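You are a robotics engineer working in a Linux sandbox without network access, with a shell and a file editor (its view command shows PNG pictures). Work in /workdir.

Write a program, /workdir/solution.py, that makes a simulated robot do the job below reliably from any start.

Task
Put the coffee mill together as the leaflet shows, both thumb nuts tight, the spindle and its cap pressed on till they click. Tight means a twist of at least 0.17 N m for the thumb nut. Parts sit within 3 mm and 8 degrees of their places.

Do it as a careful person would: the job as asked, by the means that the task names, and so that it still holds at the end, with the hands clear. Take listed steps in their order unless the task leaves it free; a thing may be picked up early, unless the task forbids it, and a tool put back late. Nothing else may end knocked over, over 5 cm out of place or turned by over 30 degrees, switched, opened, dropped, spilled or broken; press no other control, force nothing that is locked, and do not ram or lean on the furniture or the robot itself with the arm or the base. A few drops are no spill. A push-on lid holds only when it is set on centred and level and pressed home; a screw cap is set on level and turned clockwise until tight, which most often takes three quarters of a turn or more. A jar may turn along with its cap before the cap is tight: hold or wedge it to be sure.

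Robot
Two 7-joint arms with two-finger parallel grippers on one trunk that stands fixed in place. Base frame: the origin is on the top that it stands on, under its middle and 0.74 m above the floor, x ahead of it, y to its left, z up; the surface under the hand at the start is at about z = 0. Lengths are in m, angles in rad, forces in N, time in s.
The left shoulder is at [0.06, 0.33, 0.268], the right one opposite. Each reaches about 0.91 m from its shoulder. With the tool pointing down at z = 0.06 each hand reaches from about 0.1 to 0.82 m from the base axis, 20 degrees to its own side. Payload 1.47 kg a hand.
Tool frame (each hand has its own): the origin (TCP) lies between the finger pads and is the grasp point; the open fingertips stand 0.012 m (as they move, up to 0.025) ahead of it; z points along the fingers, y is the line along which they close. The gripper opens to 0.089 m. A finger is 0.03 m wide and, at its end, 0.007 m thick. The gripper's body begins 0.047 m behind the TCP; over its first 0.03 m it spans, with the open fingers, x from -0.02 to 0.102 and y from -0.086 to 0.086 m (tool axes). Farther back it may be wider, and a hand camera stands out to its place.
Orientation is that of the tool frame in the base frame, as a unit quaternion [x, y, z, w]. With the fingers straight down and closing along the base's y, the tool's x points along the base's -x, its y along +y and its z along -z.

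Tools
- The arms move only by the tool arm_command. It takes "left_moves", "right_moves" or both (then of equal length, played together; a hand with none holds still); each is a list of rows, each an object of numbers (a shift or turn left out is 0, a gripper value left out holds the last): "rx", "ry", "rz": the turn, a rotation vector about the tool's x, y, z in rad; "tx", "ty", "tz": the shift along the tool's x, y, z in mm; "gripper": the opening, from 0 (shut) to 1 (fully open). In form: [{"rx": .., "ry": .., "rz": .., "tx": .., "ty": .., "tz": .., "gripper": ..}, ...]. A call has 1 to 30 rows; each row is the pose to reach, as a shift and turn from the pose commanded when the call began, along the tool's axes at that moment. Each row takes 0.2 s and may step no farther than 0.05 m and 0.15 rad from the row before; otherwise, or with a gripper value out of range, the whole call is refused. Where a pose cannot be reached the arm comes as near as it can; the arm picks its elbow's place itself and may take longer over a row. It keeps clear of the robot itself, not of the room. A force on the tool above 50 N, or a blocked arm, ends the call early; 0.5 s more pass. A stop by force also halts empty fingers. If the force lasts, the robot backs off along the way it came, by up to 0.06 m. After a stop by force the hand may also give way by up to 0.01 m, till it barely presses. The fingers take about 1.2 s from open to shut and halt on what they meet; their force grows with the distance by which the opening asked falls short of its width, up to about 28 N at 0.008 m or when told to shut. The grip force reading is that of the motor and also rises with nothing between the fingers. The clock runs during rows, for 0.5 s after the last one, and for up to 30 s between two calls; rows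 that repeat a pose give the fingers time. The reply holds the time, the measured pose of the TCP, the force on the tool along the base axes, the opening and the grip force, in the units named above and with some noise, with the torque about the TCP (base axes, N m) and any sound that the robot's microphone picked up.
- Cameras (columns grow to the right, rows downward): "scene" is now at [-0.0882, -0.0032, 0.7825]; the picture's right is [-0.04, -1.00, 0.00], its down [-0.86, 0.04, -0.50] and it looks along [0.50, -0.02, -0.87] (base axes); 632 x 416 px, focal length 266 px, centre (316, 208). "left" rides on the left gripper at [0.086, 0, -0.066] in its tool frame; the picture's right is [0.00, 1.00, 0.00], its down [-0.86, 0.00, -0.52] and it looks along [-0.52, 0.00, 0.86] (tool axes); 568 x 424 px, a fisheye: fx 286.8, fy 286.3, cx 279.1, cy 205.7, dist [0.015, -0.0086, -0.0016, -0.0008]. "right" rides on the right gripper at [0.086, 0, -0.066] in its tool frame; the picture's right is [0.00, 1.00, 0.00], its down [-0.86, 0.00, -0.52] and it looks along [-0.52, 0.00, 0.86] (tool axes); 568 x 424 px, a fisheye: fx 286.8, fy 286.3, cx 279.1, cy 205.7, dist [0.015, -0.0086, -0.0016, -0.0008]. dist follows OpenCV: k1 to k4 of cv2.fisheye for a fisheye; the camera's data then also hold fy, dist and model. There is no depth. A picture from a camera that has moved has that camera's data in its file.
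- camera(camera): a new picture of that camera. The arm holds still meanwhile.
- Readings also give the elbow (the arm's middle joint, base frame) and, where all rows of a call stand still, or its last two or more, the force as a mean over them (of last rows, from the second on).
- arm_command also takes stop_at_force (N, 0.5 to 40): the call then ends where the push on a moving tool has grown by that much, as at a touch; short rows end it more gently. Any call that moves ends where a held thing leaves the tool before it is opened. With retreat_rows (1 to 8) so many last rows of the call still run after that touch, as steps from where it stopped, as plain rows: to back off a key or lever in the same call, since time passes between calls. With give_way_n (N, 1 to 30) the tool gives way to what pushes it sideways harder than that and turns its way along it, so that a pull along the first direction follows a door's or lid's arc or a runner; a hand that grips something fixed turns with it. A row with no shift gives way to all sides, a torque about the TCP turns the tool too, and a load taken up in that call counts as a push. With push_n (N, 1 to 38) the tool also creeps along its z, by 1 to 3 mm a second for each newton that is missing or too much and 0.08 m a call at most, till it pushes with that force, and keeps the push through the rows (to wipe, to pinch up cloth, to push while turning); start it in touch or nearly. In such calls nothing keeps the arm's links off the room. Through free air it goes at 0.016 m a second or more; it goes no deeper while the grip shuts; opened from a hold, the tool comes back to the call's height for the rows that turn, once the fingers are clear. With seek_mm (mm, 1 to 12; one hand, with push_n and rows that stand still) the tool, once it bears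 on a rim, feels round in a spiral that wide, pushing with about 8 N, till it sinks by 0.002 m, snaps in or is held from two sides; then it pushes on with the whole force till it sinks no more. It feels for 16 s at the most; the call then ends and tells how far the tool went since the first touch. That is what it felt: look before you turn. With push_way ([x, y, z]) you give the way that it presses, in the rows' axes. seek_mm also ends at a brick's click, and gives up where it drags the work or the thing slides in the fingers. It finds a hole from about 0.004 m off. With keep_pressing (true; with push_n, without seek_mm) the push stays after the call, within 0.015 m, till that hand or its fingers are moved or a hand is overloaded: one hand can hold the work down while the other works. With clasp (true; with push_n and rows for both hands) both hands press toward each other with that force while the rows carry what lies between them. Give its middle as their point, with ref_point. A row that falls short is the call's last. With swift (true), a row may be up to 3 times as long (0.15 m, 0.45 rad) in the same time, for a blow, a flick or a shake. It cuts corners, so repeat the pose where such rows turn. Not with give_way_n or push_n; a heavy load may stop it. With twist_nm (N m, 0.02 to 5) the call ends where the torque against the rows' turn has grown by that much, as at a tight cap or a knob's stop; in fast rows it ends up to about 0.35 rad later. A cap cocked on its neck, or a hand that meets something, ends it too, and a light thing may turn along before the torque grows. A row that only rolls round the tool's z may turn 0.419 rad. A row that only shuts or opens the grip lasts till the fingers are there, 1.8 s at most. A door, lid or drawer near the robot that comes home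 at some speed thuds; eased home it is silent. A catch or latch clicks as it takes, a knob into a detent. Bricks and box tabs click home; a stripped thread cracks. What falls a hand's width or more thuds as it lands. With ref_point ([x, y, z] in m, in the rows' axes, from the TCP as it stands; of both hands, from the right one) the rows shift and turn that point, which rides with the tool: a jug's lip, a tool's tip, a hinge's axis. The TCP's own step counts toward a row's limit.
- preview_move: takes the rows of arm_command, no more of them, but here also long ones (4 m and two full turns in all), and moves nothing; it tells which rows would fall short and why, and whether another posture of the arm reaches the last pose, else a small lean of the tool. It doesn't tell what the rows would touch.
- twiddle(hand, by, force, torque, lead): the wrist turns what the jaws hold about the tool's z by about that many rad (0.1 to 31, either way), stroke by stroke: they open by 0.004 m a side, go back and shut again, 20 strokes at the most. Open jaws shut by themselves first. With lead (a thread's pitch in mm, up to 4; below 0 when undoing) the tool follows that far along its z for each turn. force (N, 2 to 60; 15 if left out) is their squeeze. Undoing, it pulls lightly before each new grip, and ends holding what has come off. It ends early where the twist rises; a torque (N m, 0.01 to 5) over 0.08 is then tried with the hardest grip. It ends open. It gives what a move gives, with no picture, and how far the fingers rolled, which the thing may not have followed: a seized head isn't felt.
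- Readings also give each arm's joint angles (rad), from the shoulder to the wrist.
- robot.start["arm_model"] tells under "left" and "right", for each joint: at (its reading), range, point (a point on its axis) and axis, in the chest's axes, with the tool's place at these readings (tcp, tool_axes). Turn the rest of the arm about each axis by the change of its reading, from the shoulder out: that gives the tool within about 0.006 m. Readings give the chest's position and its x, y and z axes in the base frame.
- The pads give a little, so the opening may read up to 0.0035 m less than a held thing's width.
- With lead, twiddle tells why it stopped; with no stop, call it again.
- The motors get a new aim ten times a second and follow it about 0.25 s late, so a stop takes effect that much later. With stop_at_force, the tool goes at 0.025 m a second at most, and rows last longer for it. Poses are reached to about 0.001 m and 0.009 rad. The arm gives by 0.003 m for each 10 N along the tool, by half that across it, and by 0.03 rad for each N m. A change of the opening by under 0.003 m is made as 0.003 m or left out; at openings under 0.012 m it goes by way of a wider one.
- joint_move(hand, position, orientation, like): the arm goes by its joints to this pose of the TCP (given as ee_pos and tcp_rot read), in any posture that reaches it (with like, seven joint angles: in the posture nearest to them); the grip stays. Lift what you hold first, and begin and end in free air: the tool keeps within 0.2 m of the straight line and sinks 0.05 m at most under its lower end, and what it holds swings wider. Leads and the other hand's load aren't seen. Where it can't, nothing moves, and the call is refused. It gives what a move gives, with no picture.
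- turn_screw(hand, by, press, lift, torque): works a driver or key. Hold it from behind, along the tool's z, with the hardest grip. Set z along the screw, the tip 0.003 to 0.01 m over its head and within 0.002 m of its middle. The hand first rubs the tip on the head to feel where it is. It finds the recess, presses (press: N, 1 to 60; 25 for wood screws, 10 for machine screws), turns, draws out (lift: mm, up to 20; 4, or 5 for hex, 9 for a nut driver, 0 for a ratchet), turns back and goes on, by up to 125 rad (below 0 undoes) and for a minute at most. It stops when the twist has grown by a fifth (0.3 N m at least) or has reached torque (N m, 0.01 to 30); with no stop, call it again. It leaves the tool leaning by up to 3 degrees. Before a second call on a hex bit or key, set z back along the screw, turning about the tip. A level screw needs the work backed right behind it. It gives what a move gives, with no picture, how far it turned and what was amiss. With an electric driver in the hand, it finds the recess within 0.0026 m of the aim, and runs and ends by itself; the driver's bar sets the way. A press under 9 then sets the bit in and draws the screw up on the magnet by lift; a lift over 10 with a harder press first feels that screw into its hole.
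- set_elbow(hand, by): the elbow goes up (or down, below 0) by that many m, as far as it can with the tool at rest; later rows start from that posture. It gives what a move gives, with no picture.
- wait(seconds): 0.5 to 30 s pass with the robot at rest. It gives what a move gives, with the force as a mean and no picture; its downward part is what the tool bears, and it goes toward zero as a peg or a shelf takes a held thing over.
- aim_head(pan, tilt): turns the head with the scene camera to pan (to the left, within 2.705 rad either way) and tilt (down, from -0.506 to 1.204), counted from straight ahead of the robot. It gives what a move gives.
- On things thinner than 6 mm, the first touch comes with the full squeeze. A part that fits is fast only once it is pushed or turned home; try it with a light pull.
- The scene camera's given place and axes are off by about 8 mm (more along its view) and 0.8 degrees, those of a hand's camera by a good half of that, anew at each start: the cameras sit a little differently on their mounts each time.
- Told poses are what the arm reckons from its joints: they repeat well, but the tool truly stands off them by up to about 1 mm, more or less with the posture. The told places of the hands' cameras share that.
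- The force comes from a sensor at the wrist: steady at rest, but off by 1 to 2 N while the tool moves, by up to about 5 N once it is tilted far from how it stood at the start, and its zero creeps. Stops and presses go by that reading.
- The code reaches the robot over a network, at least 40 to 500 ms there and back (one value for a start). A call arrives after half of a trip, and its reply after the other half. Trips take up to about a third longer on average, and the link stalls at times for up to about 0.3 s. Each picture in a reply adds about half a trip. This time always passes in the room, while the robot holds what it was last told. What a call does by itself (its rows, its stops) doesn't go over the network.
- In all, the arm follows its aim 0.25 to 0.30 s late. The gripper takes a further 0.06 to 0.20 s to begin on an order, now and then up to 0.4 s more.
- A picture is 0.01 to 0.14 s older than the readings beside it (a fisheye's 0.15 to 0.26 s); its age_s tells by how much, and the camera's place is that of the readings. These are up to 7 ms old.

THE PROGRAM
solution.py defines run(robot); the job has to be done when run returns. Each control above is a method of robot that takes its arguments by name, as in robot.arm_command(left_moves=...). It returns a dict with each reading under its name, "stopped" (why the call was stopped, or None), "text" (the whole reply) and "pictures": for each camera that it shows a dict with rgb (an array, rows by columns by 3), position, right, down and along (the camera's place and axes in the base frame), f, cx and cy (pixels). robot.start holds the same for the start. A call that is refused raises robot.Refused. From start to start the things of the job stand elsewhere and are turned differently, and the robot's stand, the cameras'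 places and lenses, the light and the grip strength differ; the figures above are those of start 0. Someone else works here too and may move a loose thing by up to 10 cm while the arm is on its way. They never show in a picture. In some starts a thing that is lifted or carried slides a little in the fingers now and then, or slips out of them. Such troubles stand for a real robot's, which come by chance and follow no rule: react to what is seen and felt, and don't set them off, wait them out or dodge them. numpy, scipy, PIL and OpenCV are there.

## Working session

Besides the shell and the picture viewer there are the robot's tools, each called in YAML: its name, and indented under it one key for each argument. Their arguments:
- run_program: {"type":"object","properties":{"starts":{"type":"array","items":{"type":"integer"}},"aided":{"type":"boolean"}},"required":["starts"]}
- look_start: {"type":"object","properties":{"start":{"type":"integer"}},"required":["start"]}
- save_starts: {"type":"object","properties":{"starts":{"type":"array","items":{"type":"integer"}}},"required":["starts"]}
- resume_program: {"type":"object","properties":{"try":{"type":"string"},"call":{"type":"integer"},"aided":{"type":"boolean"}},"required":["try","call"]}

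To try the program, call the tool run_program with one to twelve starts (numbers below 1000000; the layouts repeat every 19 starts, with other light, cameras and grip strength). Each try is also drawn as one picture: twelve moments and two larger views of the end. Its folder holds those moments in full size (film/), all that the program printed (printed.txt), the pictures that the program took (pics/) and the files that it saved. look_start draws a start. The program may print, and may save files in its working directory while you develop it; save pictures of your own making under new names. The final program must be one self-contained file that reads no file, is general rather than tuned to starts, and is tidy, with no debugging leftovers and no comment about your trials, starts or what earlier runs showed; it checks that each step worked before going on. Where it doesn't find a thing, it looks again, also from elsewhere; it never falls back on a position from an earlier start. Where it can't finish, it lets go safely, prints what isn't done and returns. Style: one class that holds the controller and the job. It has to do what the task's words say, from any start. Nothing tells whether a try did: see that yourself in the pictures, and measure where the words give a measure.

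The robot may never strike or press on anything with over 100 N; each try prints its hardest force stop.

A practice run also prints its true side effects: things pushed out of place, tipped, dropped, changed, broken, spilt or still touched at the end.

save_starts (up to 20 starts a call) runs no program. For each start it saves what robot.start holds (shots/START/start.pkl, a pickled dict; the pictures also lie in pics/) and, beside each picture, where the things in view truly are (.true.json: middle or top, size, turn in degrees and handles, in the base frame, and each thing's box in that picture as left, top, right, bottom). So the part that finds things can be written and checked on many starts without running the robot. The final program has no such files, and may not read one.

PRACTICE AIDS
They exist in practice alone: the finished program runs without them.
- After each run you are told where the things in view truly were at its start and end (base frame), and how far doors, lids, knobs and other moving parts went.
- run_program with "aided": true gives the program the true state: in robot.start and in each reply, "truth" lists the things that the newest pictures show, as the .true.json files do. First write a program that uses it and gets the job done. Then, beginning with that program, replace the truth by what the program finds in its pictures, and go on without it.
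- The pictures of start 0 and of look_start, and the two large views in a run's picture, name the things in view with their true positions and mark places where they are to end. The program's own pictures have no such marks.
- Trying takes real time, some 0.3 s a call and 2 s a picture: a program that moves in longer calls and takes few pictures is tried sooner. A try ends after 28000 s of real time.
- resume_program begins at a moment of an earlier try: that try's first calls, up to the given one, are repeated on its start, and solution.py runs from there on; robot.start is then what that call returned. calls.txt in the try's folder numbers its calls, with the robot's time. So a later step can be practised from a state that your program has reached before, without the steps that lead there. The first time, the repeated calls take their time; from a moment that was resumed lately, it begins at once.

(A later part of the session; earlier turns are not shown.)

run_program:
  starts: [4,5,6,7,8,9,10,11,12,13,14,15]
  aided: true

```text
start 4: the program ran to its end; ended at 20 s after 12 calls; force stops 0; side effects: none; picture: runs/018_start4/film.png
truly, at the start (base frame, m): coffee mill case middle [0.257, -0.063, 0.072], turned 177.0 degrees; grounds box middle [0.259, 0.122, 0.027], turned 58.0 degrees; cone burr middle [0.377, 0.144, 0.02], turned 95.0 degrees; ring burr middle [0.495, 0.219, 0.012], turned -179.0 degrees; burr spring middle [0.294, 0.209, 0.019], turned -96.0 degrees; thrust washer middle [0.26, 0.2, 0.018], turned -90.0 degrees; copper hopper middle [0.278, 0.385, 0.025], turned 134.0 degrees; bridge bar middle [0.41, -0.25, 0.02], turned -90.0 degrees; grind collar middle [0.303, -0.404, 0.017], turned 6.0 degrees; crank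 arm middle [0.292, -0.172, 0.021], turned -164.0 degrees; crank grip middle [0.184, -0.199, 0.018], turned -170.0 degrees; mill spindle middle [0.41, 0.115, 0.063], turned -90.0 degrees; thumb nut middle [0.509, -0.358, 0.007], turned 149.0 degrees; thumb nut middle [0.26, -0.34, 0.015], turned 22.0 degrees; spindle cap middle [0.323, -0.263, 0.016], turned 61.0 degrees; blue burr board middle [0.33, 0.195, 0.017], turned -90.0 degrees
truly, at the end (base frame, m): coffee mill case middle [0.257, -0.063, 0.072], turned 177.0 degrees; grounds box middle [0.259, 0.122, 0.027], turned 58.0 degrees; cone burr middle [0.377, 0.144, 0.02], turned 95.0 degrees; ring burr middle [0.495, 0.219, 0.012], turned -179.0 degrees; burr spring middle [0.294, 0.209, 0.019], turned -96.0 degrees; thrust washer middle [0.26, 0.2, 0.018], turned -90.0 degrees; copper hopper middle [0.278, 0.385, 0.025], turned 134.0 degrees; bridge bar middle [0.41, -0.25, 0.02], turned -90.0 degrees; grind collar middle [0.303, -0.404, 0.017], turned 6.0 degrees; crank arm middle [0.292, -0.172, 0.021], turned -164.0 degrees; crank grip middle [0.184, -0.199, 0.018], turned -170.0 degrees; mill spindle middle [0.41, 0.115, 0.063], turned -90.0 degrees; thumb nut middle [0.509, -0.358, 0.007], turned 149.0 degrees; thumb nut middle [0.26, -0.34, 0.015], turned 22.0 degrees; spindle cap middle [0.323, -0.263, 0.016], turned 61.0 degrees
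FAILED at survey: Trouble('no way for the arm') cpu 3

start 5: the program ran to its end; ended at 1332 s after 518 calls; force stops 0; side effects: none; picture: runs/018_start5/film.png
truly, at the start (base frame, m): coffee mill case middle [0.343, -0.089, 0.072], turned -174.0 degrees; grounds box middle [0.245, 0.085, 0.026], turned -87.0 degrees; cone burr middle [0.43, 0.104, 0.02], turned 19.0 degrees; ring burr middle [0.526, 0.328, 0.012], turned 107.0 degrees; burr spring middle [0.379, 0.126, 0.019], turned -54.0 degrees; thrust washer middle [0.293, 0.142, 0.018], turned -90.0 degrees; copper hopper middle [0.288, 0.278, 0.031], turned 109.0 degrees; bridge bar middle [0.46, -0.3, 0.02], turned -90.0 degrees; grind collar middle [0.663, -0.422, 0.009], turned -175.0 degrees; crank arm middle [0.41, -0.235, 0.021], turned 97.0 degrees; crank grip middle [0.183, -0.395, 0.018], turned -80.0 degrees; mill spindle middle [0.443, 0.056, 0.063], turned -90.0 degrees; thumb nut middle [0.197, -0.208, 0.007], turned -129.0 degrees; thumb nut middle [0.588, -0.371, 0.007], turned 70.0 degrees; spindle cap middle [0.336, -0.348, 0.016], turned -132.0 degrees; coffee mill leaflet middle [0.61, -0.093, 0.133], turned -89.0 degrees
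truly, at the end (base frame, m): coffee mill case middle [0.343, -0.089, 0.072], turned -174.0 degrees; grounds box middle [0.341, -0.07, 0.031], turned -174.0 degrees; cone burr middle [0.342, -0.089, 0.084], turned 11.0 degrees; ring burr middle [0.343, -0.089, 0.072], turned -158.0 degrees; copper hopper middle [0.343, -0.089, 0.097], turned 84.0 degrees; bridge bar middle [0.342, -0.088, 0.126], turned -174.0 degrees; grind collar middle [0.663, -0.422, 0.009], turned -175.0 degrees; crank arm middle [0.41, -0.235, 0.021], turned 97.0 degrees; crank grip middle [0.183, -0.395, 0.018], turned -80.0 degrees; mill spindle middle [0.343, -0.089, 0.115], turned -99.0 degrees; thumb nut middle [0.386, -0.085, 0.136], turned 86.0 degrees; thumb nut middle [0.299, -0.093, 0.136], turned 143.0 degrees; spindle cap middle [0.336, -0.348, 0.016], turned -132.0 degrees
FAILED at collar: Trouble('no way for the arm') cpu 230

start 6: the program ran to its end; ended at 331 s after 185 calls; force stops 0; side effects: mill drawer is still touched; picture: runs/018_start6/film.png
truly, at the start (base frame, m): coffee mill case middle [0.283, 0.023, 0.072], turned -83.0 degrees; grounds box middle [0.228, 0.184, 0.023], turned -104.0 degrees; cone burr middle [0.212, 0.262, 0.012], turned 163.0 degrees; ring burr middle [0.437, 0.477, 0.012], turned 177.0 degrees; burr spring middle [0.363, 0.292, 0.019], turned -169.0 degrees; thrust washer middle [0.31, 0.3, 0.018], turned -90.0 degrees; copper hopper middle [0.189, 0.456, 0.025], turned 170.0 degrees; bridge bar middle [0.46, -0.15, 0.02], turned -90.0 degrees; grind collar middle [0.189, -0.1, 0.009], turned 91.0 degrees; crank arm middle [0.242, -0.213, 0.013], turned 112.0 degrees; crank grip middle [0.33, -0.085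, 0.026], turned 20.0 degrees; mill spindle middle [0.46, 0.215, 0.063], turned -90.0 degrees; thumb nut middle [0.481, -0.327, 0.011], turned -154.0 degrees; thumb nut middle [0.406, 0.108, 0.007], turned -5.0 degrees; spindle cap middle [0.376, -0.157, 0.016], turned 103.0 degrees; blue crank board middle [0.38, -0.195, 0.01], turned -90.0 degrees
truly, at the end (base frame, m): coffee mill case middle [0.283, 0.023, 0.072], turned -83.0 degrees; grounds box middle [0.164, 0.006, 0.067], turned -84.0 degrees; cone burr middle [0.212, 0.262, 0.012], turned 163.0 degrees; ring burr middle [0.437, 0.477, 0.012], turned 177.0 degrees; burr spring middle [0.363, 0.292, 0.019], turned -169.0 degrees; thrust washer middle [0.31, 0.3, 0.018], turned -90.0 degrees; copper hopper middle [0.189, 0.456, 0.025], turned 170.0 degrees; bridge bar middle [0.46, -0.15, 0.02], turned -90.0 degrees; grind collar middle [0.189, -0.1, 0.009], turned 91.0 degrees; crank arm middle [0.242, -0.213, 0.013], turned 112.0 degrees; crank grip middle [0.33, -0.085, 0.026], turned 20.0 degrees; mill spindle middle [0.46, 0.215, 0.063], turned -90.0 degrees; thumb nut middle [0.406, 0.108, 0.007], turned -5.0 degrees; spindle cap middle [0.376, -0.157, 0.016], turned 103.0 degrees; blue crank board middle [0.38, -0.195, 0.01], turned -90.0 degrees; blue burr board middle [0.38, 0.295, 0.017], turned -90.0 degrees
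FAILED at drawer: Refused('row 1 steps farther than a row can; nothing moved') cpu 164

start 7: the program ran to its end; ended at 1207 s after 490 calls; force stops 0; side effects: none; picture: runs/018_start7/film.png
truly, at the start (base frame, m): coffee mill case middle [0.322, 0.065, 0.072], turned -68.0 degrees; grounds box middle [0.247, 0.417, 0.026], turned 76.0 degrees; cone burr middle [0.437, 0.398, 0.02], turned 22.0 degrees; ring burr middle [0.546, 0.309, 0.012], turned -80.0 degrees; burr spring middle [0.353, 0.323, 0.019], turned 0.0 degrees; thrust washer middle [0.289, 0.343, 0.018], turned -96.0 degrees; copper hopper middle [0.367, 0.443, 0.033], turned 75.0 degrees; bridge bar middle [0.46, -0.15, 0.02], turned -90.0 degrees; grind collar middle [0.322, -0.25, 0.017], turned -168.0 degrees; crank arm middle [0.508, -0.319, 0.017], turned -63.0 degrees; crank grip middle [0.196, -0.072, 0.018], turned 60.0 degrees; mill spindle middle [0.429, 0.243, 0.063], turned -96.0 degrees; thumb nut middle [0.469, -0.062, 0.01], turned 142.0 degrees; thumb nut middle [0.334, -0.395, 0.007], turned 142.0 degrees; spindle cap middle [0.35, -0.205, 0.016], turned -170.0 degrees; coffee mill leaflet middle [0.607, 0.053, 0.133], turned -91.0 degrees
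truly, at the end (base frame, m): coffee mill case middle [0.322, 0.065, 0.072], turned -68.0 degrees; grounds box middle [0.303, 0.057, 0.031], turned -68.0 degrees; cone burr middle [0.322, 0.065, 0.084], turned 18.0 degrees; ring burr middle [0.322, 0.065, 0.072], turned 62.0 degrees; copper hopper middle [0.323, 0.064, 0.097], turned 67.0 degrees; bridge bar middle [0.323, 0.065, 0.126], turned 112.0 degrees; grind collar middle [0.323, 0.065, 0.138], turned -176.0 degrees; crank arm middle [0.335, 0.03, 0.158], turned -71.0 degrees; crank grip middle [0.348, -0.008, 0.164], turned -23.0 degrees; mill spindle middle [0.323, 0.065, 0.116], turned -98.0 degrees; thumb nut middle [0.338, 0.024, 0.136], turned -157.0 degrees; thumb nut middle [0.305, 0.106, 0.136], turned -9.0 degrees; spindle cap middle [0.323, 0.065, 0.17], turned 130.0 degrees
all done cpu 208

start 8: the program ran to its end; ended at 1466 s after 537 calls; force stops 0; side effects: none; picture: runs/018_start8/film.png
truly, at the start (base frame, m): coffee mill case middle [0.185, 0.068, 0.072], turned 115.0 degrees; grounds box middle [0.029, 0.186, 0.019], turned -147.0 degrees; cone burr middle [0.463, 0.384, 0.012], turned -121.0 degrees; ring burr middle [0.274, 0.396, 0.02], turned 134.0 degrees; burr spring middle [0.317, 0.291, 0.019], turned 59.0 degrees; thrust washer middle [0.21, 0.3, 0.018], turned -90.0 degrees; copper hopper middle [0.176, 0.416, 0.03], turned 105.0 degrees; bridge bar middle [0.36, -0.15, 0.02], turned -90.0 degrees; grind collar middle [0.265, -0.062, 0.014], turned -41.0 degrees; crank arm middle [0.139, -0.163, 0.013], turned 82.0 degrees; crank grip middle [0.238, -0.392, 0.018], turned 127.0 degrees; mill spindle middle [0.36, 0.215, 0.063], turned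 -90.0 degrees; thumb nut middle [0.254, -0.301, 0.015], turned -139.0 degrees; thumb nut middle [0.206, -0.151, 0.015], turned 32.0 degrees; spindle cap middle [0.247, -0.197, 0.016], turned -113.0 degrees; coffee mill leaflet middle [0.516, 0.032, 0.133], turned -89.0 degrees
truly, at the end (base frame, m): coffee mill case middle [0.185, 0.068, 0.072], turned 115.0 degrees; grounds box middle [0.204, 0.076, 0.031], turned 115.0 degrees; cone burr middle [0.185, 0.068, 0.084], turned 22.0 degrees; ring burr middle [0.185, 0.067, 0.072], turned 163.0 degrees; copper hopper middle [0.185, 0.068, 0.097], turned -15.0 degrees; bridge bar middle [0.185, 0.068, 0.126], turned -66.0 degrees; grind collar middle [0.185, 0.067, 0.139], turned -33.0 degrees; crank arm middle [0.172, 0.102, 0.158], turned 111.0 degrees; crank grip middle [0.158, 0.139, 0.164], turned -130.0 degrees; thumb nut middle [0.167, 0.108, 0.136], turned -74.0 degrees; thumb nut middle [0.203, 0.028, 0.136], turned 12.0 degrees; spindle cap middle [0.185, 0.067, 0.17], turned 163.0 degrees
all done cpu 259

start 9: the program ran to its end; ended at 89 s after 58 calls; force stops 0; side effects: none; picture: runs/018_start9/film.png
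truly, at the start (base frame, m): coffee mill case middle [0.254, 0.117, 0.072], turned -108.0 degrees; grounds box middle [0.436, 0.394, 0.023], turned 76.0 degrees; cone burr middle [0.177, 0.478, 0.017], turned 179.0 degrees; ring burr middle [0.349, 0.531, 0.012], turned 7.0 degrees; burr spring middle [0.262, 0.321, 0.019], turned -157.0 degrees; thrust washer middle [0.21, 0.35, 0.018], turned -90.0 degrees; copper hopper middle [0.065, 0.217, 0.025], turned 127.0 degrees; bridge bar middle [0.36, -0.1, 0.02], turned -90.0 degrees; grind collar middle [0.244, -0.068, 0.017], turned -15.0 degrees; crank arm middle [0.116, -0.031, 0.013], turned 58.0 degrees; crank grip middle [0.196, -0.002, 0.018], turned -137.0 degrees; mill spindle middle [0.36, 0.265, 0.063], turned -90.0 degrees; thumb nut middle [0.261, -0.267, 0.015], turned 174.0 degrees; thumb nut middle [0.502, -0.241, 0.007], turned 68.0 degrees; spindle cap middle [0.231, -0.175, 0.016], turned -70.0 degrees; coffee mill leaflet middle [0.511, 0.082, 0.133], turned -92.0 degrees
truly, at the end (base frame, m): coffee mill case middle [0.254, 0.117, 0.072], turned -108.0 degrees; grounds box middle [0.436, 0.394, 0.023], turned 76.0 degrees; cone burr middle [0.177, 0.478, 0.017], turned 179.0 degrees; ring burr middle [0.349, 0.531, 0.012], turned 7.0 degrees; burr spring middle [0.262, 0.321, 0.019], turned -157.0 degrees; thrust washer middle [0.21, 0.35, 0.018], turned -90.0 degrees; copper hopper middle [0.065, 0.217, 0.025], turned 127.0 degrees; bridge bar middle [0.36, -0.1, 0.02], turned -90.0 degrees; grind collar middle [0.244, -0.068, 0.017], turned -15.0 degrees; crank arm middle [0.116, -0.031, 0.013], turned 58.0 degrees; crank grip middle [0.196, -0.002, 0.018], turned -137.0 degrees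; mill spindle middle [0.36, 0.265, 0.063], turned -90.0 degrees; thumb nut middle [0.261, -0.267, 0.015], turned 174.0 degrees; thumb nut middle [0.502, -0.241, 0.007], turned 68.0 degrees; spindle cap middle [0.231, -0.175, 0.016], turned -70.0 degrees; blue burr board middle [0.28, 0.345, 0.017], turned -90.0 degrees
FAILED at survey: Trouble('no way for the arm') cpu 6

start 10: the simulator could not run this start; take another

start 11: the program ran to its end; ended at 37 s after 28 calls; force stops 0; side effects: none; picture: runs/018_start11/film.png
truly, at the start (base frame, m): coffee mill case middle [0.261, -0.125, 0.072], turned 92.0 degrees; grounds box middle [0.295, 0.024, 0.027], turned -138.0 degrees; cone burr middle [0.068, 0.097, 0.012], turned -74.0 degrees; ring burr middle [0.502, 0.215, 0.012], turned -113.0 degrees; burr spring middle [0.335, 0.15, 0.019], turned -90.0 degrees; thrust washer middle [0.26, 0.15, 0.018], turned -90.0 degrees; copper hopper middle [0.231, 0.273, 0.03], turned 123.0 degrees; bridge bar middle [0.41, -0.3, 0.02], turned -90.0 degrees; grind collar middle [0.508, -0.384, 0.009], turned 100.0 degrees; crank arm middle [0.423, -0.159, 0.013], turned -88.0 degrees; crank grip middle [0.37, -0.158, 0.018], turned 38.0 degrees; mill spindle middle [0.41, 0.065, 0.063], turned -90.0 degrees; thumb nut middle [0.163, -0.213, 0.007], turned -88.0 degrees; thumb nut middle [0.38, -0.419, 0.015], turned -117.0 degrees; spindle cap middle [0.325, -0.384, 0.016], turned -105.0 degrees; blue burr board middle [0.33, 0.145, 0.017], turned -90.0 degrees
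truly, at the end (base frame, m): coffee mill case middle [0.261, -0.125, 0.072], turned 92.0 degrees; grounds box middle [0.295, 0.024, 0.027], turned -138.0 degrees; cone burr middle [0.068, 0.097, 0.012], turned -74.0 degrees; ring burr middle [0.502, 0.215, 0.012], turned -113.0 degrees; burr spring middle [0.335, 0.15, 0.019], turned -90.0 degrees; thrust washer middle [0.26, 0.15, 0.018], turned -90.0 degrees; copper hopper middle [0.231, 0.273, 0.03], turned 123.0 degrees; bridge bar middle [0.41, -0.3, 0.02], turned -90.0 degrees; grind collar middle [0.508, -0.384, 0.009], turned 100.0 degrees; crank arm middle [0.423, -0.159, 0.013], turned -88.0 degrees; crank grip middle [0.37, -0.158, 0.018], turned 38.0 degrees; mill spindle middle [0.41, 0.065, 0.063], turned -90.0 degrees; thumb nut middle [0.163, -0.213, 0.007], turned -88.0 degrees; thumb nut middle [0.38, -0.419, 0.015], turned -117.0 degrees; spindle cap middle [0.325, -0.384, 0.016], turned -105.0 degrees; blue crank board middle [0.33, -0.345, 0.01], turned -90.0 degrees
FAILED at survey: Trouble('no way for the arm') cpu 3

start 12: the simulator could not run this start; take another

start 13: the program ran to its end; ended at 1365 s after 670 calls; force stops 0; side effects: mill spindle is still touched; mill washer is still touched; picture: runs/018_start13/film.png
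truly, at the start (base frame, m): coffee mill case middle [0.316, -0.064, 0.072], turned 6.0 degrees; grounds box middle [0.289, 0.109, 0.027], turned 122.0 degrees; cone burr middle [0.441, 0.102, 0.02], turned -91.0 degrees; ring burr middle [0.437, 0.231, 0.02], turned 73.0 degrees; burr spring middle [0.389, 0.189, 0.019], turned -166.0 degrees; thrust washer middle [0.282, 0.204, 0.018], turned -84.0 degrees; copper hopper middle [0.479, 0.316, 0.029], turned 4.0 degrees; bridge bar middle [0.46, -0.25, 0.02], turned -90.0 degrees; grind collar middle [0.301, -0.488, 0.009], turned 37.0 degrees; crank arm middle [0.21, -0.343, 0.013], turned 136.0 degrees; crank grip middle [0.285, -0.207, 0.026], turned -162.0 degrees; mill spindle middle [0.44, 0.135, 0.063], turned -84.0 degrees; thumb nut middle [0.612, -0.357, 0.007], turned 11.0 degrees; thumb nut middle [0.111, -0.186, 0.007], turned 122.0 degrees; spindle cap middle [0.402, -0.345, 0.016], turned 4.0 degrees; blue crank board middle [0.38, -0.295, 0.01], turned -90.0 degrees
truly, at the end (base frame, m): coffee mill case middle [0.316, -0.064, 0.072], turned 6.0 degrees; cone burr middle [0.315, -0.065, 0.084], turned -121.0 degrees; ring burr middle [0.316, -0.064, 0.072], turned 4.0 degrees; burr spring middle [0.344, -0.114, 0.067], turned -143.0 degrees; thrust washer middle [0.333, -0.463, 0.201], turned -89.0 degrees; copper hopper middle [0.479, 0.316, 0.029], turned 4.0 degrees; bridge bar middle [0.46, -0.25, 0.02], turned -90.0 degrees; grind collar middle [0.301, -0.488, 0.009], turned 37.0 degrees; crank arm middle [0.21, -0.343, 0.013], turned 136.0 degrees; crank grip middle [0.374, -0.278, 0.026], turned 77.0 degrees; mill spindle middle [0.327, -0.457, 0.146], turned 172.0 degrees; thumb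 nut middle [0.612, -0.357, 0.007], turned 11.0 degrees; thumb nut middle [0.111, -0.186, 0.007], turned 122.0 degrees; spindle cap middle [0.402, -0.345, 0.016], turned 4.0 degrees; blue crank board middle [0.38, -0.295, 0.01], turned -90.0 degrees; small water glass middle [0.245, -0.76, 0.043], turned -90.0 degrees
FAILED at washer: Trouble('the washer was not found') cpu 239

start 14: the program ran to its end; ended at 829 s after 364 calls; force stops 0; side effects: none; picture: runs/018_start14/film.png
truly, at the start (base frame, m): coffee mill case middle [0.294, -0.012, 0.072], turned 162.0 degrees; grounds box middle [0.214, 0.343, 0.024], turned 177.0 degrees; cone burr middle [0.421, 0.414, 0.012], turned 116.0 degrees; ring burr middle [0.213, 0.119, 0.018], turned -67.0 degrees; burr spring middle [0.339, 0.226, 0.019], turned -95.0 degrees; thrust washer middle [0.264, 0.233, 0.018], turned -95.0 degrees; copper hopper middle [0.328, 0.423, 0.025], turned -101.0 degrees; bridge bar middle [0.46, -0.2, 0.02], turned -90.0 degrees; grind collar middle [0.475, -0.419, 0.009], turned 107.0 degrees; crank arm middle [0.54, -0.372, 0.013], turned -58.0 degrees; crank grip middle [0.442, -0.05, 0.018], turned 19.0 degrees; mill spindle middle [0.406, 0.134, 0.063], turned -95.0 degrees; thumb nut middle [0.136, -0.145, 0.007], turned 87.0 degrees; thumb nut middle [0.135, -0.253, 0.007], turned 86.0 degrees; spindle cap middle [0.346, -0.249, 0.016], turned -113.0 degrees; blue crank board middle [0.38, -0.245, 0.01], turned -90.0 degrees
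truly, at the end (base frame, m): coffee mill case middle [0.294, -0.012, 0.072], turned 162.0 degrees; grounds box middle [0.214, 0.343, 0.024], turned 177.0 degrees; cone burr middle [0.421, 0.414, 0.012], turned 116.0 degrees; ring burr middle [0.213, 0.119, 0.018], turned -67.0 degrees; burr spring middle [0.339, 0.226, 0.019], turned -95.0 degrees; thrust washer middle [0.361, 0.279, 0.01], turned 163.0 degrees; copper hopper middle [0.321, 0.441, 0.025], turned -100.0 degrees; bridge bar middle [0.46, -0.2, 0.02], turned -90.0 degrees; grind collar middle [0.475, -0.419, 0.009], turned 107.0 degrees; crank arm middle [0.54, -0.372, 0.013], turned -58.0 degrees; crank grip middle [0.442, -0.05, 0.018], turned 19.0 degrees; mill spindle middle [0.406, 0.134, 0.063], turned -95.0 degrees; thumb nut middle [0.136, -0.145, 0.007], turned 87.0 degrees; thumb nut middle [0.135, -0.253, 0.007], turned 86.0 degrees; spindle cap middle [0.346, -0.249, 0.016], turned -113.0 degrees; blue burr board middle [0.334, 0.221, 0.017], turned -95.0 degrees
FAILED at drawer: Trouble('too many tries') cpu 353

start 15: the program ran to its end; ended at 83 s after 62 calls; force stops 0; side effects: none; picture: runs/018_start15/film.png
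truly, at the start (base frame, m): coffee mill case middle [0.178, 0.004, 0.072], turned -159.0 degrees; grounds box middle [0.507, 0.287, 0.019], turned 27.0 degrees; cone burr middle [0.304, 0.051, 0.012], turned 65.0 degrees; ring burr middle [0.191, 0.453, 0.012], turned 70.0 degrees; burr spring middle [0.273, 0.221, 0.019], turned -24.0 degrees; thrust washer middle [0.21, 0.25, 0.018], turned -90.0 degrees; copper hopper middle [0.154, 0.14, 0.03], turned 100.0 degrees; bridge bar middle [0.36, -0.2, 0.02], turned -90.0 degrees; grind collar middle [0.366, -0.111, 0.014], turned -94.0 degrees; crank arm middle [0.149, -0.139, 0.018], turned 41.0 degrees; crank grip middle [0.357, -0.066, 0.018], turned 160.0 degrees; mill spindle middle [0.36, 0.165, 0.063], turned -90.0 degrees; thumb nut middle [0.425, -0.316, 0.007], turned 116.0 degrees; thumb nut middle [0.24, -0.417, 0.007], turned 149.0 degrees; spindle cap middle [0.245, -0.217, 0.016], turned -90.0 degrees; blue burr board middle [0.28, 0.245, 0.017], turned -90.0 degrees
truly, at the end (base frame, m): coffee mill case middle [0.178, 0.004, 0.072], turned -159.0 degrees; grounds box middle [0.507, 0.287, 0.019], turned 27.0 degrees; cone burr middle [0.304, 0.051, 0.012], turned 65.0 degrees; ring burr middle [0.191, 0.453, 0.012], turned 70.0 degrees; burr spring middle [0.273, 0.221, 0.019], turned -24.0 degrees; thrust washer middle [0.21, 0.25, 0.018], turned -90.0 degrees; copper hopper middle [0.154, 0.14, 0.03], turned 100.0 degrees; bridge bar middle [0.36, -0.2, 0.02], turned -90.0 degrees; grind collar middle [0.366, -0.111, 0.014], turned -94.0 degrees; crank arm middle [0.149, -0.139, 0.018], turned 41.0 degrees; crank grip middle [0.357, -0.066, 0.018], turned 160.0 degrees; mill spindle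 middle [0.36, 0.165, 0.063], turned -90.0 degrees; thumb nut middle [0.425, -0.316, 0.007], turned 116.0 degrees; thumb nut middle [0.24, -0.417, 0.007], turned 149.0 degrees; spindle cap middle [0.245, -0.217, 0.016], turned -90.0 degrees; blue burr board middle [0.28, 0.245, 0.017], turned -90.0 degrees
FAILED at survey: Trouble('no way for the arm') cpu 7
```

```bash
cd /workdir; cat > lg.sh <<'E'
#!/bin/bash
# usage: lg.sh run [from-pattern]
grep -v -E '^[0-9]+ (t=|camera)' runs/$1/log.txt | cut -c1-${W:-170}
E
chmod +x lg.sh; for s in 4 9 11 15; do echo == $s; tail -22 runs/018_start$s/log.txt | cut -c1-200; done; grep -h SLID runs/018*/log.txt
```

```text
== 4
7 camera scene shot 0
8 t=12.8 joint_move right {} p [310.3, -325.2, 459.7] F [0.1, 0.0, -0.2] M [0.0, 0.02, 0.0] o 88.7 g 0.1 
9 t=15.4 joint_move left {} p [275.3, -88.0, 223.3] F [0.0, 0.3, 0.3] M [-0.03, 0.0, 0.0] o 88.7 g 0.1 
11 camera left shot 1
12 t=20.1 joint_move left {} p [309.5, 325.3, 460.1] F [-0.2, 0.0, 0.1] M [0.0, -0.03, 0.0] o 88.7 g 0.1 
Traceback (most recent call last):
  File "solution.py", line 13, in run
    rec.tag='survey'; m.survey()
                      ~~~~~~~~^^
  File "/workdir/joined.py", line 1360, in survey
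    views += self.study_case(hand) + self.scan(hand, MAIN_PLACES)
             ~~~~~~~~~~~~~~~^^^^^^
  File "/workdir/joined.py", line 1127, in study_case
    views.append(self.look_at(hand, target, distance, side, slant * DEG))
                 ~~~~~~~~~~~~^^^^^^^^^^^^^^^^^^^^^^^^^^^^^^^^^^^^^^^^^^^
  File "/workdir/joined.py", line 1031, in look_at
    self.travel(hand, self.vantage(hand, target, distance, heading, slant, apart, subject))
    ~~~~~~~~~~~^^^^^^^^^^^^^^^^^^^^^^^^^^^^^^^^^^^^^^^^^^^^^^^^^^^^^^^^^^^^^^^^^^^^^^^^^^^^
  File "/workdir/joined.py", line 947, in travel
    raise Trouble("no way for the arm")
lib.Trouble: no way for the arm

== 9
REFUSED joint_move it found no way there; nothing moved
REFUSED joint_move it found no way there; nothing moved
REFUSED joint_move it found no way there; nothing moved
47 t=86.7 joint_move right {} p [149.4, 152.8, 349.7] F [-0.4, 0.1, -0.5] M [-0.01, -0.08, 0.01] o 88.7 g 0.0 
48 t=88.5 arm_command right {'rows': 5, 'last': {'tx': 66.34, 'ty': -0.47, 'tz': 149.26, 'rx': -0.01}} p [148.6, 150.9, 318.6] F [-0.2, 0.0, -0.6] M [-0.01, -0.06, 0.01] o 88.7 g 0.1 right hand out of
Traceback (most recent call last):
  File "solution.py", line 13, in run
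    rec.tag='survey'; m.survey()
                      ~~~~~~~~^^
  File "/workdir/joined.py", line 1360, in survey
    views += self.study_case(hand) + self.scan(hand, MAIN_PLACES)
             ~~~~~~~~~~~~~~~^^^^^^
  File "/workdir/joined.py", line 1127, in study_case
    views.append(self.look_at(hand, target, distance, side, slant * DEG))
                 ~~~~~~~~~~~~^^^^^^^^^^^^^^^^^^^^^^^^^^^^^^^^^^^^^^^^^^^
  File "/workdir/joined.py", line 1031, in look_at
    self.travel(hand, self.vantage(hand, target, distance, heading, slant, apart, subject))
    ~~~~~~~~~~~^^^^^^^^^^^^^^^^^^^^^^^^^^^^^^^^^^^^^^^^^^^^^^^^^^^^^^^^^^^^^^^^^^^^^^^^^^^^
  File "/workdir/joined.py", line 947, in travel
    raise Trouble("no way for the arm")
lib.Trouble: no way for the arm

== 11
REFUSED joint_move it found no way there; nothing moved
REFUSED joint_move it found no way there; nothing moved
REFUSED joint_move it found no way there; nothing moved
16 t=35.0 joint_move left {} p [155.7, -155.8, 349.7] F [-1.1, 0.3, -0.5] M [-0.03, -0.16, -0.04] o 88.8 g 0.0 
17 t=36.9 arm_command left {'rows': 5, 'last': {'tx': 66.59, 'ty': 0.86, 'tz': 149.14}} p [155.6, -155.8, 344.3] F [-0.9, 0.2, -0.3] M [-0.02, -0.14, -0.04] o 88.8 g 0.1 left hand out of reach, approa
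Traceback (most recent call last):
  File "solution.py", line 13, in run
    rec.tag='survey'; m.survey()
                      ~~~~~~~~^^
  File "/workdir/joined.py", line 1360, in survey
    views += self.study_case(hand) + self.scan(hand, MAIN_PLACES)
             ~~~~~~~~~~~~~~~^^^^^^
  File "/workdir/joined.py", line 1127, in study_case
    views.append(self.look_at(hand, target, distance, side, slant * DEG))
                 ~~~~~~~~~~~~^^^^^^^^^^^^^^^^^^^^^^^^^^^^^^^^^^^^^^^^^^^
  File "/workdir/joined.py", line 1031, in look_at
    self.travel(hand, self.vantage(hand, target, distance, heading, slant, apart, subject))
    ~~~~~~~~~~~^^^^^^^^^^^^^^^^^^^^^^^^^^^^^^^^^^^^^^^^^^^^^^^^^^^^^^^^^^^^^^^^^^^^^^^^^^^^
  File "/workdir/joined.py", line 947, in travel
    raise Trouble("no way for the arm")
lib.Trouble: no way for the arm

== 15
REFUSED joint_move it found no way there; nothing moved
REFUSED joint_move it found no way there; nothing moved
REFUSED joint_move it found no way there; nothing moved
49 t=82.5 joint_move right {} p [137.9, 107.0, 300.0] F [0.2, 0.0, 0.1] M [0.0, 0.04, -0.01] o 88.8 g 0.0 
50 t=83.3 arm_command right {'rows': 4, 'last': {'tx': 45.89, 'ty': 1.2, 'tz': 103.96}} p [139.0, 106.3, 290.7] F [0.5, -0.4, -0.1] M [0.05, 0.08, -0.02] o 88.8 g 0.0 right hand out of reach, approach
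Traceback (most recent call last):
  File "solution.py", line 13, in run
    rec.tag='survey'; m.survey()
                      ~~~~~~~~^^
  File "/workdir/joined.py", line 1360, in survey
    views += self.study_case(hand) + self.scan(hand, MAIN_PLACES)
             ~~~~~~~~~~~~~~~^^^^^^
  File "/workdir/joined.py", line 1127, in study_case
    views.append(self.look_at(hand, target, distance, side, slant * DEG))
                 ~~~~~~~~~~~~^^^^^^^^^^^^^^^^^^^^^^^^^^^^^^^^^^^^^^^^^^^
  File "/workdir/joined.py", line 1031, in look_at
    self.travel(hand, self.vantage(hand, target, distance, heading, slant, apart, subject))
    ~~~~~~~~~~~^^^^^^^^^^^^^^^^^^^^^^^^^^^^^^^^^^^^^^^^^^^^^^^^^^^^^^^^^^^^^^^^^^^^^^^^^^^^
  File "/workdir/joined.py", line 947, in travel
    raise Trouble("no way for the arm")
lib.Trouble: no way for the arm

    TRUE hold drawer [-0.68 -0.28  4.38] tilt 2 0.2 SLID
    TRUE hold drawer [-4.14  0.94  9.34] tilt 8 0.3 SLID
    TRUE hold spring [ 3.53 -0.47 -2.25] tilt 10 0.1 SLID
```

```bash
cd /workdir && ls runs/018_start10 runs/018_start12; tail -5 runs/018_start10/log.txt | cut -c1-200; tail -5 runs/018_start12/log.txt | cut -c1-200; for s in 9 11 15; do echo == $s; grep -c REFUSED runs/018_start$s/log.txt;  grep -B8 Traceback runs/018_start$s/log.txt | cut -c1-400; done
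```

```text
runs/018_start10:
log.txt
pics
printed.txt
solution.py
state_drawer.pkl

runs/018_start12:
log.txt
pics
printed.txt
solution.py
state_drawer.pkl
73 camera left shot 19
74 t=166.0 joint_move left {} p [283.4, 295.4, 186.1] F [0.0, -0.1, -0.4] M [0.01, 0.0, 0.0] o 88.8 g 0.0 
76 camera left shot 20
77 t=171.0 joint_move left {} p [215.6, 280.8, 197.5] F [-0.1, 0.1, 0.2] M [-0.03, -0.03, 0.0] o 88.8 g 0.1 
79 camera left shot 21
73 t=153.6 arm_command right {'stop_at_force': 6, 'rows': 7, 'last': {'tx': -0.16, 'ty': -0.12, 'tz': 29.14}} p [230.6, 222.4, 45.8] F [-0.4, 0.0, -0.2] M [-0.01, -0.07, 0.01] o 69.9 g 0.0 
74 t=155.6 arm_command right {'rows': 1, 'last': {'gripper': 0.0}} p [230.6, 222.5, 46.3] F [-0.6, -0.1, 0.1] M [0.0, -0.09, 0.0] o 56.4 g 27.3 
  grasp off [ 0.14  0.23 -0.64] opening 56.4 56.3
76 camera right shot 20
    TRUE hold drawer [ 0.22  0.3  -0.06] tilt 0 0.3 
== 9
10
REFUSED joint_move it found no way there; nothing moved
REFUSED joint_move it found no way there; nothing moved
REFUSED joint_move it found no way there; nothing moved
REFUSED joint_move it found no way there; nothing moved
REFUSED joint_move it found no way there; nothing moved
REFUSED joint_move it found no way there; nothing moved
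47 t=86.7 joint_move right {} p [149.4, 152.8, 349.7] F [-0.4, 0.1, -0.5] M [-0.01, -0.08, 0.01] o 88.7 g 0.0 
48 t=88.5 arm_command right {'rows': 5, 'last': {'tx': 66.34, 'ty': -0.47, 'tz': 149.26, 'rx': -0.01}} p [148.6, 150.9, 318.6] F [-0.2, 0.0, -0.6] M [-0.01, -0.06, 0.01] o 88.7 g 0.1 right hand out of reach, approached as far as the arm can: row 2 (row 2: the arm would meet the other arm; short by 0.034 m and 0.0 rad)
Traceback (most recent call last):
== 11
11
REFUSED joint_move it found no way there; nothing moved
REFUSED joint_move it found no way there; nothing moved
REFUSED joint_move it found no way there; nothing moved
REFUSED joint_move it found no way there; nothing moved
REFUSED joint_move it found no way there; nothing moved
REFUSED joint_move it found no way there; nothing moved
16 t=35.0 joint_move left {} p [155.7, -155.8, 349.7] F [-1.1, 0.3, -0.5] M [-0.03, -0.16, -0.04] o 88.8 g 0.0 
17 t=36.9 arm_command left {'rows': 5, 'last': {'tx': 66.59, 'ty': 0.86, 'tz': 149.14}} p [155.6, -155.8, 344.3] F [-0.9, 0.2, -0.3] M [-0.02, -0.14, -0.04] o 88.8 g 0.1 left hand out of reach, approached as far as the arm can: row 1 (row 1: the arm would meet the other arm; short by 0.027 m and 0.0 rad)
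Traceback (most recent call last):
== 15
12
REFUSED joint_move it found no way there; nothing moved
REFUSED joint_move it found no way there; nothing moved
REFUSED joint_move it found no way there; nothing moved
REFUSED joint_move it found no way there; nothing moved
REFUSED joint_move it found no way there; nothing moved
REFUSED joint_move it found no way there; nothing moved
49 t=82.5 joint_move right {} p [137.9, 107.0, 300.0] F [0.2, 0.0, 0.1] M [0.0, 0.04, -0.01] o 88.8 g 0.0 
50 t=83.3 arm_command right {'rows': 4, 'last': {'tx': 45.89, 'ty': 1.2, 'tz': 103.96}} p [139.0, 106.3, 290.7] F [0.5, -0.4, -0.1] M [0.05, 0.08, -0.02] o 88.8 g 0.0 right hand out of reach, approached as far as the arm can: row 1 (row 1: the arm would meet the other arm; short by 0.019 m and 0.0 rad)
Traceback (most recent call last):
```

```bash
cd /workdir && for s in 5 6; do echo == $s; ./lg.sh 018_start$s | uniq -c | cut -c5- | grep -v -E 'grasp off|  case |TRUE hold|located|in hand' | head -120; done
```

```text
== 5
  1   room table [ 1.49 -6.01 -0.14] [ 326.07 -104.71] 0.41
  1   room leaflet [ 2.   -7.51 -0.42] [515.94 -95.5 ] 0.65
  1   opening -0.06 6.7 11.3
  1   opening -0.27 8.6 11.54
  1   known [('hopper', 0.84, 12), ('drawer', 0.81, 11), ('collar', 0.75, 0)] missing []
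  1 --- checkpoint drawer after call 66 t 122.1
  1   inspected [('drawer', 0.84, 11), ('drawer', 0.84, 11), ('drawer', 0.72, 7)]
  1 drawer | drawer True left 0 16 0 1.2
  1   in [-46.23  -0.49  -0.37] [ 0.   1.2 -0.3]
  1   in [-45.74   0.02  -1.13] [-0.2  1.3 -0.4]
  1   TROUBLE the drawer would not go in 185.1
  1   inspected [('drawer', 0.81, 0), ('drawer', 0.81, 0), ('drawer', 0.81, 0)]
  1 drawer | drawer True right 0 16 0 1.0
  1   in [-50.33   0.7   -0.27] [-0.6  0.9 -0.9]
  1   in [0.11 0.18 0.4 ] [-0.4 -0.1 -0.6]
  1   pushed -0.3 [-0.7 -0.1 -0.2]
  1 --- checkpoint spindle after call 152 t 287.3
  1 spindle | spindle True left 0 64 0 0.4
  1   left 1.0 [-0.7  0.4  0.8]
  1   pressed True [-5.3  7.6 18. ]
  1   seated [-0.    0.15  0.51 -0.  ] 0.62 119
  1 --- checkpoint cone after call 179 t 333.5
  1 cone | cone True left 14 15 10 2.0
  1   TROUBLE the cone slipped out of the fingers 358.4
  1   known [('hopper', 0.84, 12), ('collar', 0.75, 0), ('cone', 0.77, 0)] missing []
  1   inspected [('cone', 0.82, 0), ('cone', 0.82, 0), ('cone', 0.81, 0)]
  1 cone | cone True left 14 15 10 2.0
  1   TROUBLE the cone slipped out of the fingers 413.2
  1   known [('hopper', 0.84, 12), ('collar', 0.75, 0), ('cone', 0.8, 103)] missing []
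  1   inspected [('cone', 0.78, 104), ('cone', 0.43, 0), ('cone', 0.45, 92)]
  1 cone | cone True right 45 18.3 10 4.2
  1   left 0.6 [-1.2 -0.4  1.4]
  1   seated [ 0.    0.03 -0.15 -0.  ] 0.44 135
  1 --- checkpoint ring after call 260 t 492.8
  1 ring | ring True left 14 14.8 10 2.7
  1   left 3.4 [-0.9  0.5 -1.3]
  1   sought [ 0.21 -1.4   0.55] False
  1   seated [ 0.61 -0.28 -0.7   0.  ] 0.71 151
  1 --- checkpoint spring after call 284 t 562.8
  1 spring | spring True left 0 7 0 0.7
  1   left 71.9 [-0.5  1.1 -0.3]
  1   sought [-2.08  0.02  0.73] False
  1   seated [-0.2  -0.69  0.13 -0.  ] 0.59 82
  1 --- checkpoint washer after call 308 t 611.0
  1 washer | washer True left 0 -3 0 1.2
  1   left 50.9 [-0.9  1.7  0.4]
  1   sought [-1.3  -0.62  0.43] False
  1   seated [-0.32 -0.15  0.37 -0.  ] 0.64 90
  1 --- checkpoint hopper after call 332 t 654.6
  1   inspected [('hopper', 0.85, 11), ('hopper', 0.68, 6), ('hopper', 0.85, 11)]
  1 hopper | hopper True left 14 35 0 1.8
  1   left 0.6 [-1.2  1.4  0.5]
  1   seated [-0.2   0.42 -0.37  0.  ] 0.57 254
  1 --- checkpoint bridge after call 363 t 716.4
  1 bridge | bridge True right 0 -3 0 1.5
  1   left 47.7 [-1.2  0.9 -0.1]
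  1   sought [-1.45 -1.22 -0.43] False
  1   seated [ 0.13 -1.16  1.27 -0.06] 0.65 185
  1 --- checkpoint first nut after call 387 t 773.9
  1 first nut | nut True left 0 1 0 1.0
  1   left -0.2 [-0.7  0.8  0.8]
  1   seated [ 0.1   0.07 -0.05 -0.  ] 0.56 105
  1   twiddled first nut 16.057 6 None 132.64
  1   twiddled first nut 16.232 6 None 130.06
  1   twiddled first nut 1.641 2 None 129.8
  1 --- checkpoint second nut after call 425 t 980.5
  1 second nut | nut True right 0 1 0 0.8
  1   left 6.3 [ 0.   0.1 -0.5]
  1   sought [-1.73 -0.23  0.21] False
  1   seated [ 0.52  0.01  1.   -0.  ] 0.61 105
  1   twiddled second nut 19.373 7 None 132.12
  1   twiddled second nut 15.708 6 None 129.62
  1   twiddled second nut 3.787 4 the twist at the wrist rose to the torque asked for 129.01
  1   twiddled first nut 2.74 4 the twist at the wrist rose to the torque asked for 129.36
  1   twiddled second nut 0.367 2 the twist at the wrist rose to the torque asked for 128.96
  1 --- checkpoint collar after call 489 t 1277.8
  1   inspected [('collar', 1.08, 0), ('collar', 1.08, 0), ('collar', 1.08, 0)]
  1 collar | collar True right 9 2.6000000000000014 0 1.2
  1   TROUBLE no way for the arm 1312.5
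  1 collar | collar True right 9 2.6000000000000014 0 3.2
  1   TROUBLE no way for the arm 1316.0
  1 collar | collar True right 9 2.6000000000000014 0 5.2
  1   TROUBLE no way for the arm 1319.4
  1 collar | collar True right 9 2.6000000000000014 0 7.2
  1   TROUBLE no way for the arm 1322.5
  1 collar | collar True right 9 2.6000000000000014 0 9.2
  1   TROUBLE no way for the arm 1325.6
  1 collar | collar True right 9 2.6000000000000014 0 11.2
  1   TROUBLE no way for the arm 1328.7
  1 collar | collar True right 9 2.6000000000000014 0 13.2
  1   TROUBLE no way for the arm 1331.7
  1 Traceback (most recent call last):
  1   File "solution.py", line 18, in run
  1     m.do_step(name)
  1     ~~~~~~~~~^^^^^^
  1   File "/workdir/joined.py", line 1912, in do_step
  1     self.insist(lambda: self.advance(name), lambda: name in self.built)
  1     ~~~~~~~~~~~^^^^^^^^^^^^^^^^^^^^^^^^^^^^^^^^^^^^^^^^^^^^^^^^^^^^^^^^
  1   File "/workdir/joined.py", line 1902, in insist
  1     work()
  1     ~~~~^^
  1   File "/workdir/joined.py", line 1912, in <lambda>
  1     self.insist(lambda: self.advance(name), lambda: name in self.built)
  1                         ~~~~~~~~~~~~^^^^^^
  1   File "/workdir/joined.py", line 1866, in advance
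  1     self.take(part, plan)
  1     ~~~~~~~~~^^^^^^^^^^^^
  1   File "/workdir/joined.py", line 1587, in take
  1     self.travel(hand, plan.pick.first, [plan.pick.goal])
  1     ~~~~~~~~~~~^^^^^^^^^^^^^^^^^^^^^^^^^^^^^^^^^^^^^^^^^
  1   File "/workdir/joined.py", line 947, in travel
  1     raise Trouble("no way for the arm")
  1 lib.Trouble: no way for the arm
  1 
== 6
  1   room table [ 2.15 -4.16  0.22] [325.11  43.93] 0.38
  1   room leaflet [-6.15  2.42  0.37] [527.6   88.43] 0.67
  1   opening -0.03 6.1 12.42
  1   opening -0.35 6.2 12.56
  1   known [('drawer', 0.81, 6), ('nut', 0.75, 50)] missing []
  1 --- checkpoint drawer after call 68 t 113.3
  1   inspected [('drawer', 0.81, 5), ('drawer', 0.81, 5), ('drawer', 0.81, 5)]
  1 drawer | drawer True right 0 16 0 1.1
  1   in [-50.02  -0.8   -0.99] [-1.3  0.1 -0.8]
  1   in [-50.06  -0.95  -0.15] [-1.1  0.  -1. ]
  1   TROUBLE the drawer would not go in 192.2
  1   inspected [('drawer', 0.84, 0), ('drawer', 0.84, 0), ('drawer', 0.84, 0)]
  1 drawer | drawer True right 0 16 0 0.9
  1   in [-49.86   0.38  -0.88] [-1.3 -0.6 -1. ]
  1   in [-50.49  -0.37  -0.52] [-1.6 -0.2 -0.9]
  1   TROUBLE the drawer would not go in 264.6
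  1   inspected [('drawer', 0.83, 0), ('drawer', 0.83, 0), ('drawer', 0.83, 0)]
  1 drawer | drawer True right 0 16 0 0.9
  1   in [-44.23  -0.66  -0.51] [-2.1 -0.5 -0.4]
  1 REFUSED arm_command row 1 steps farther than a row can; nothing moved
  1 Traceback (most recent call last):
  1   File "solution.py", line 18, in run
  1     m.do_step(name)
  1     ~~~~~~~~~^^^^^^
  1   File "/workdir/joined.py", line 1912, in do_step
  1     self.insist(lambda: self.advance(name), lambda: name in self.built)
  1     ~~~~~~~~~~~^^^^^^^^^^^^^^^^^^^^^^^^^^^^^^^^^^^^^^^^^^^^^^^^^^^^^^^^
  1   File "/workdir/joined.py", line 1902, in insist
  1     work()
  1     ~~~~^^
  1   File "/workdir/joined.py", line 1912, in <lambda>
  1     self.insist(lambda: self.advance(name), lambda: name in self.built)
  1                         ~~~~~~~~~~~~^^^^^^
  1   File "/workdir/joined.py", line 1870, in advance
  1     self.slide_drawer_in(plan)
  1     ~~~~~~~~~~~~~~~~~~~~^^^^^^
  1   File "/workdir/joined.py", line 1812, in slide_drawer_in
  1     if not self.follow(hand, [goal(start, up) for up in (35, 25, 15, 8, 2.5)], stop_at_force=6)["stopped"]:
  1            ~~~~~~~~~~~^^^^^^^^^^^^^^^^^^^^^^^^^^^^^^^^^^^^^^^^^^^^^^^^^^^^^^^^^^^^^^^^^^^^^^^^^
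  1   File "/workdir/joined.py", line 839, in follow
  1     return self.play(hand, [step_between(self.tool(hand), T) for T in poses], **options)
  1            ~~~~~~~~~^^^^^^^^^^^^^^^^^^^^^^^^^^^^^^^^^^^^^^^^^^^^^^^^^^^^^^^^^^^^^^^^^^^^
  1   File "/workdir/joined.py", line 826, in play
  1     return self.call("arm_command", **{hand + "_moves": rows}, **options)
  1            ~~~~~~~~~^^^^^^^^^^^^^^^^^^^^^^^^^^^^^^^^^^^^^^^^^^^^^^^^^^^^^
  1   File "/workdir/joined.py", line 800, in call
  1     reply = getattr(self.robot, control)(**arguments)
  1   File "/workdir/devrun.py", line 10, in f
  1     try: r=getattr(s._r,name)(**k)
  1            ~~~~~~~~~~~~~~~~~~^^^^^
  1     return self._answer()
  1            ~~~~~~~~~~~~^^
  1 Refused: row 1 steps farther than a row can; nothing moved
  1 
```

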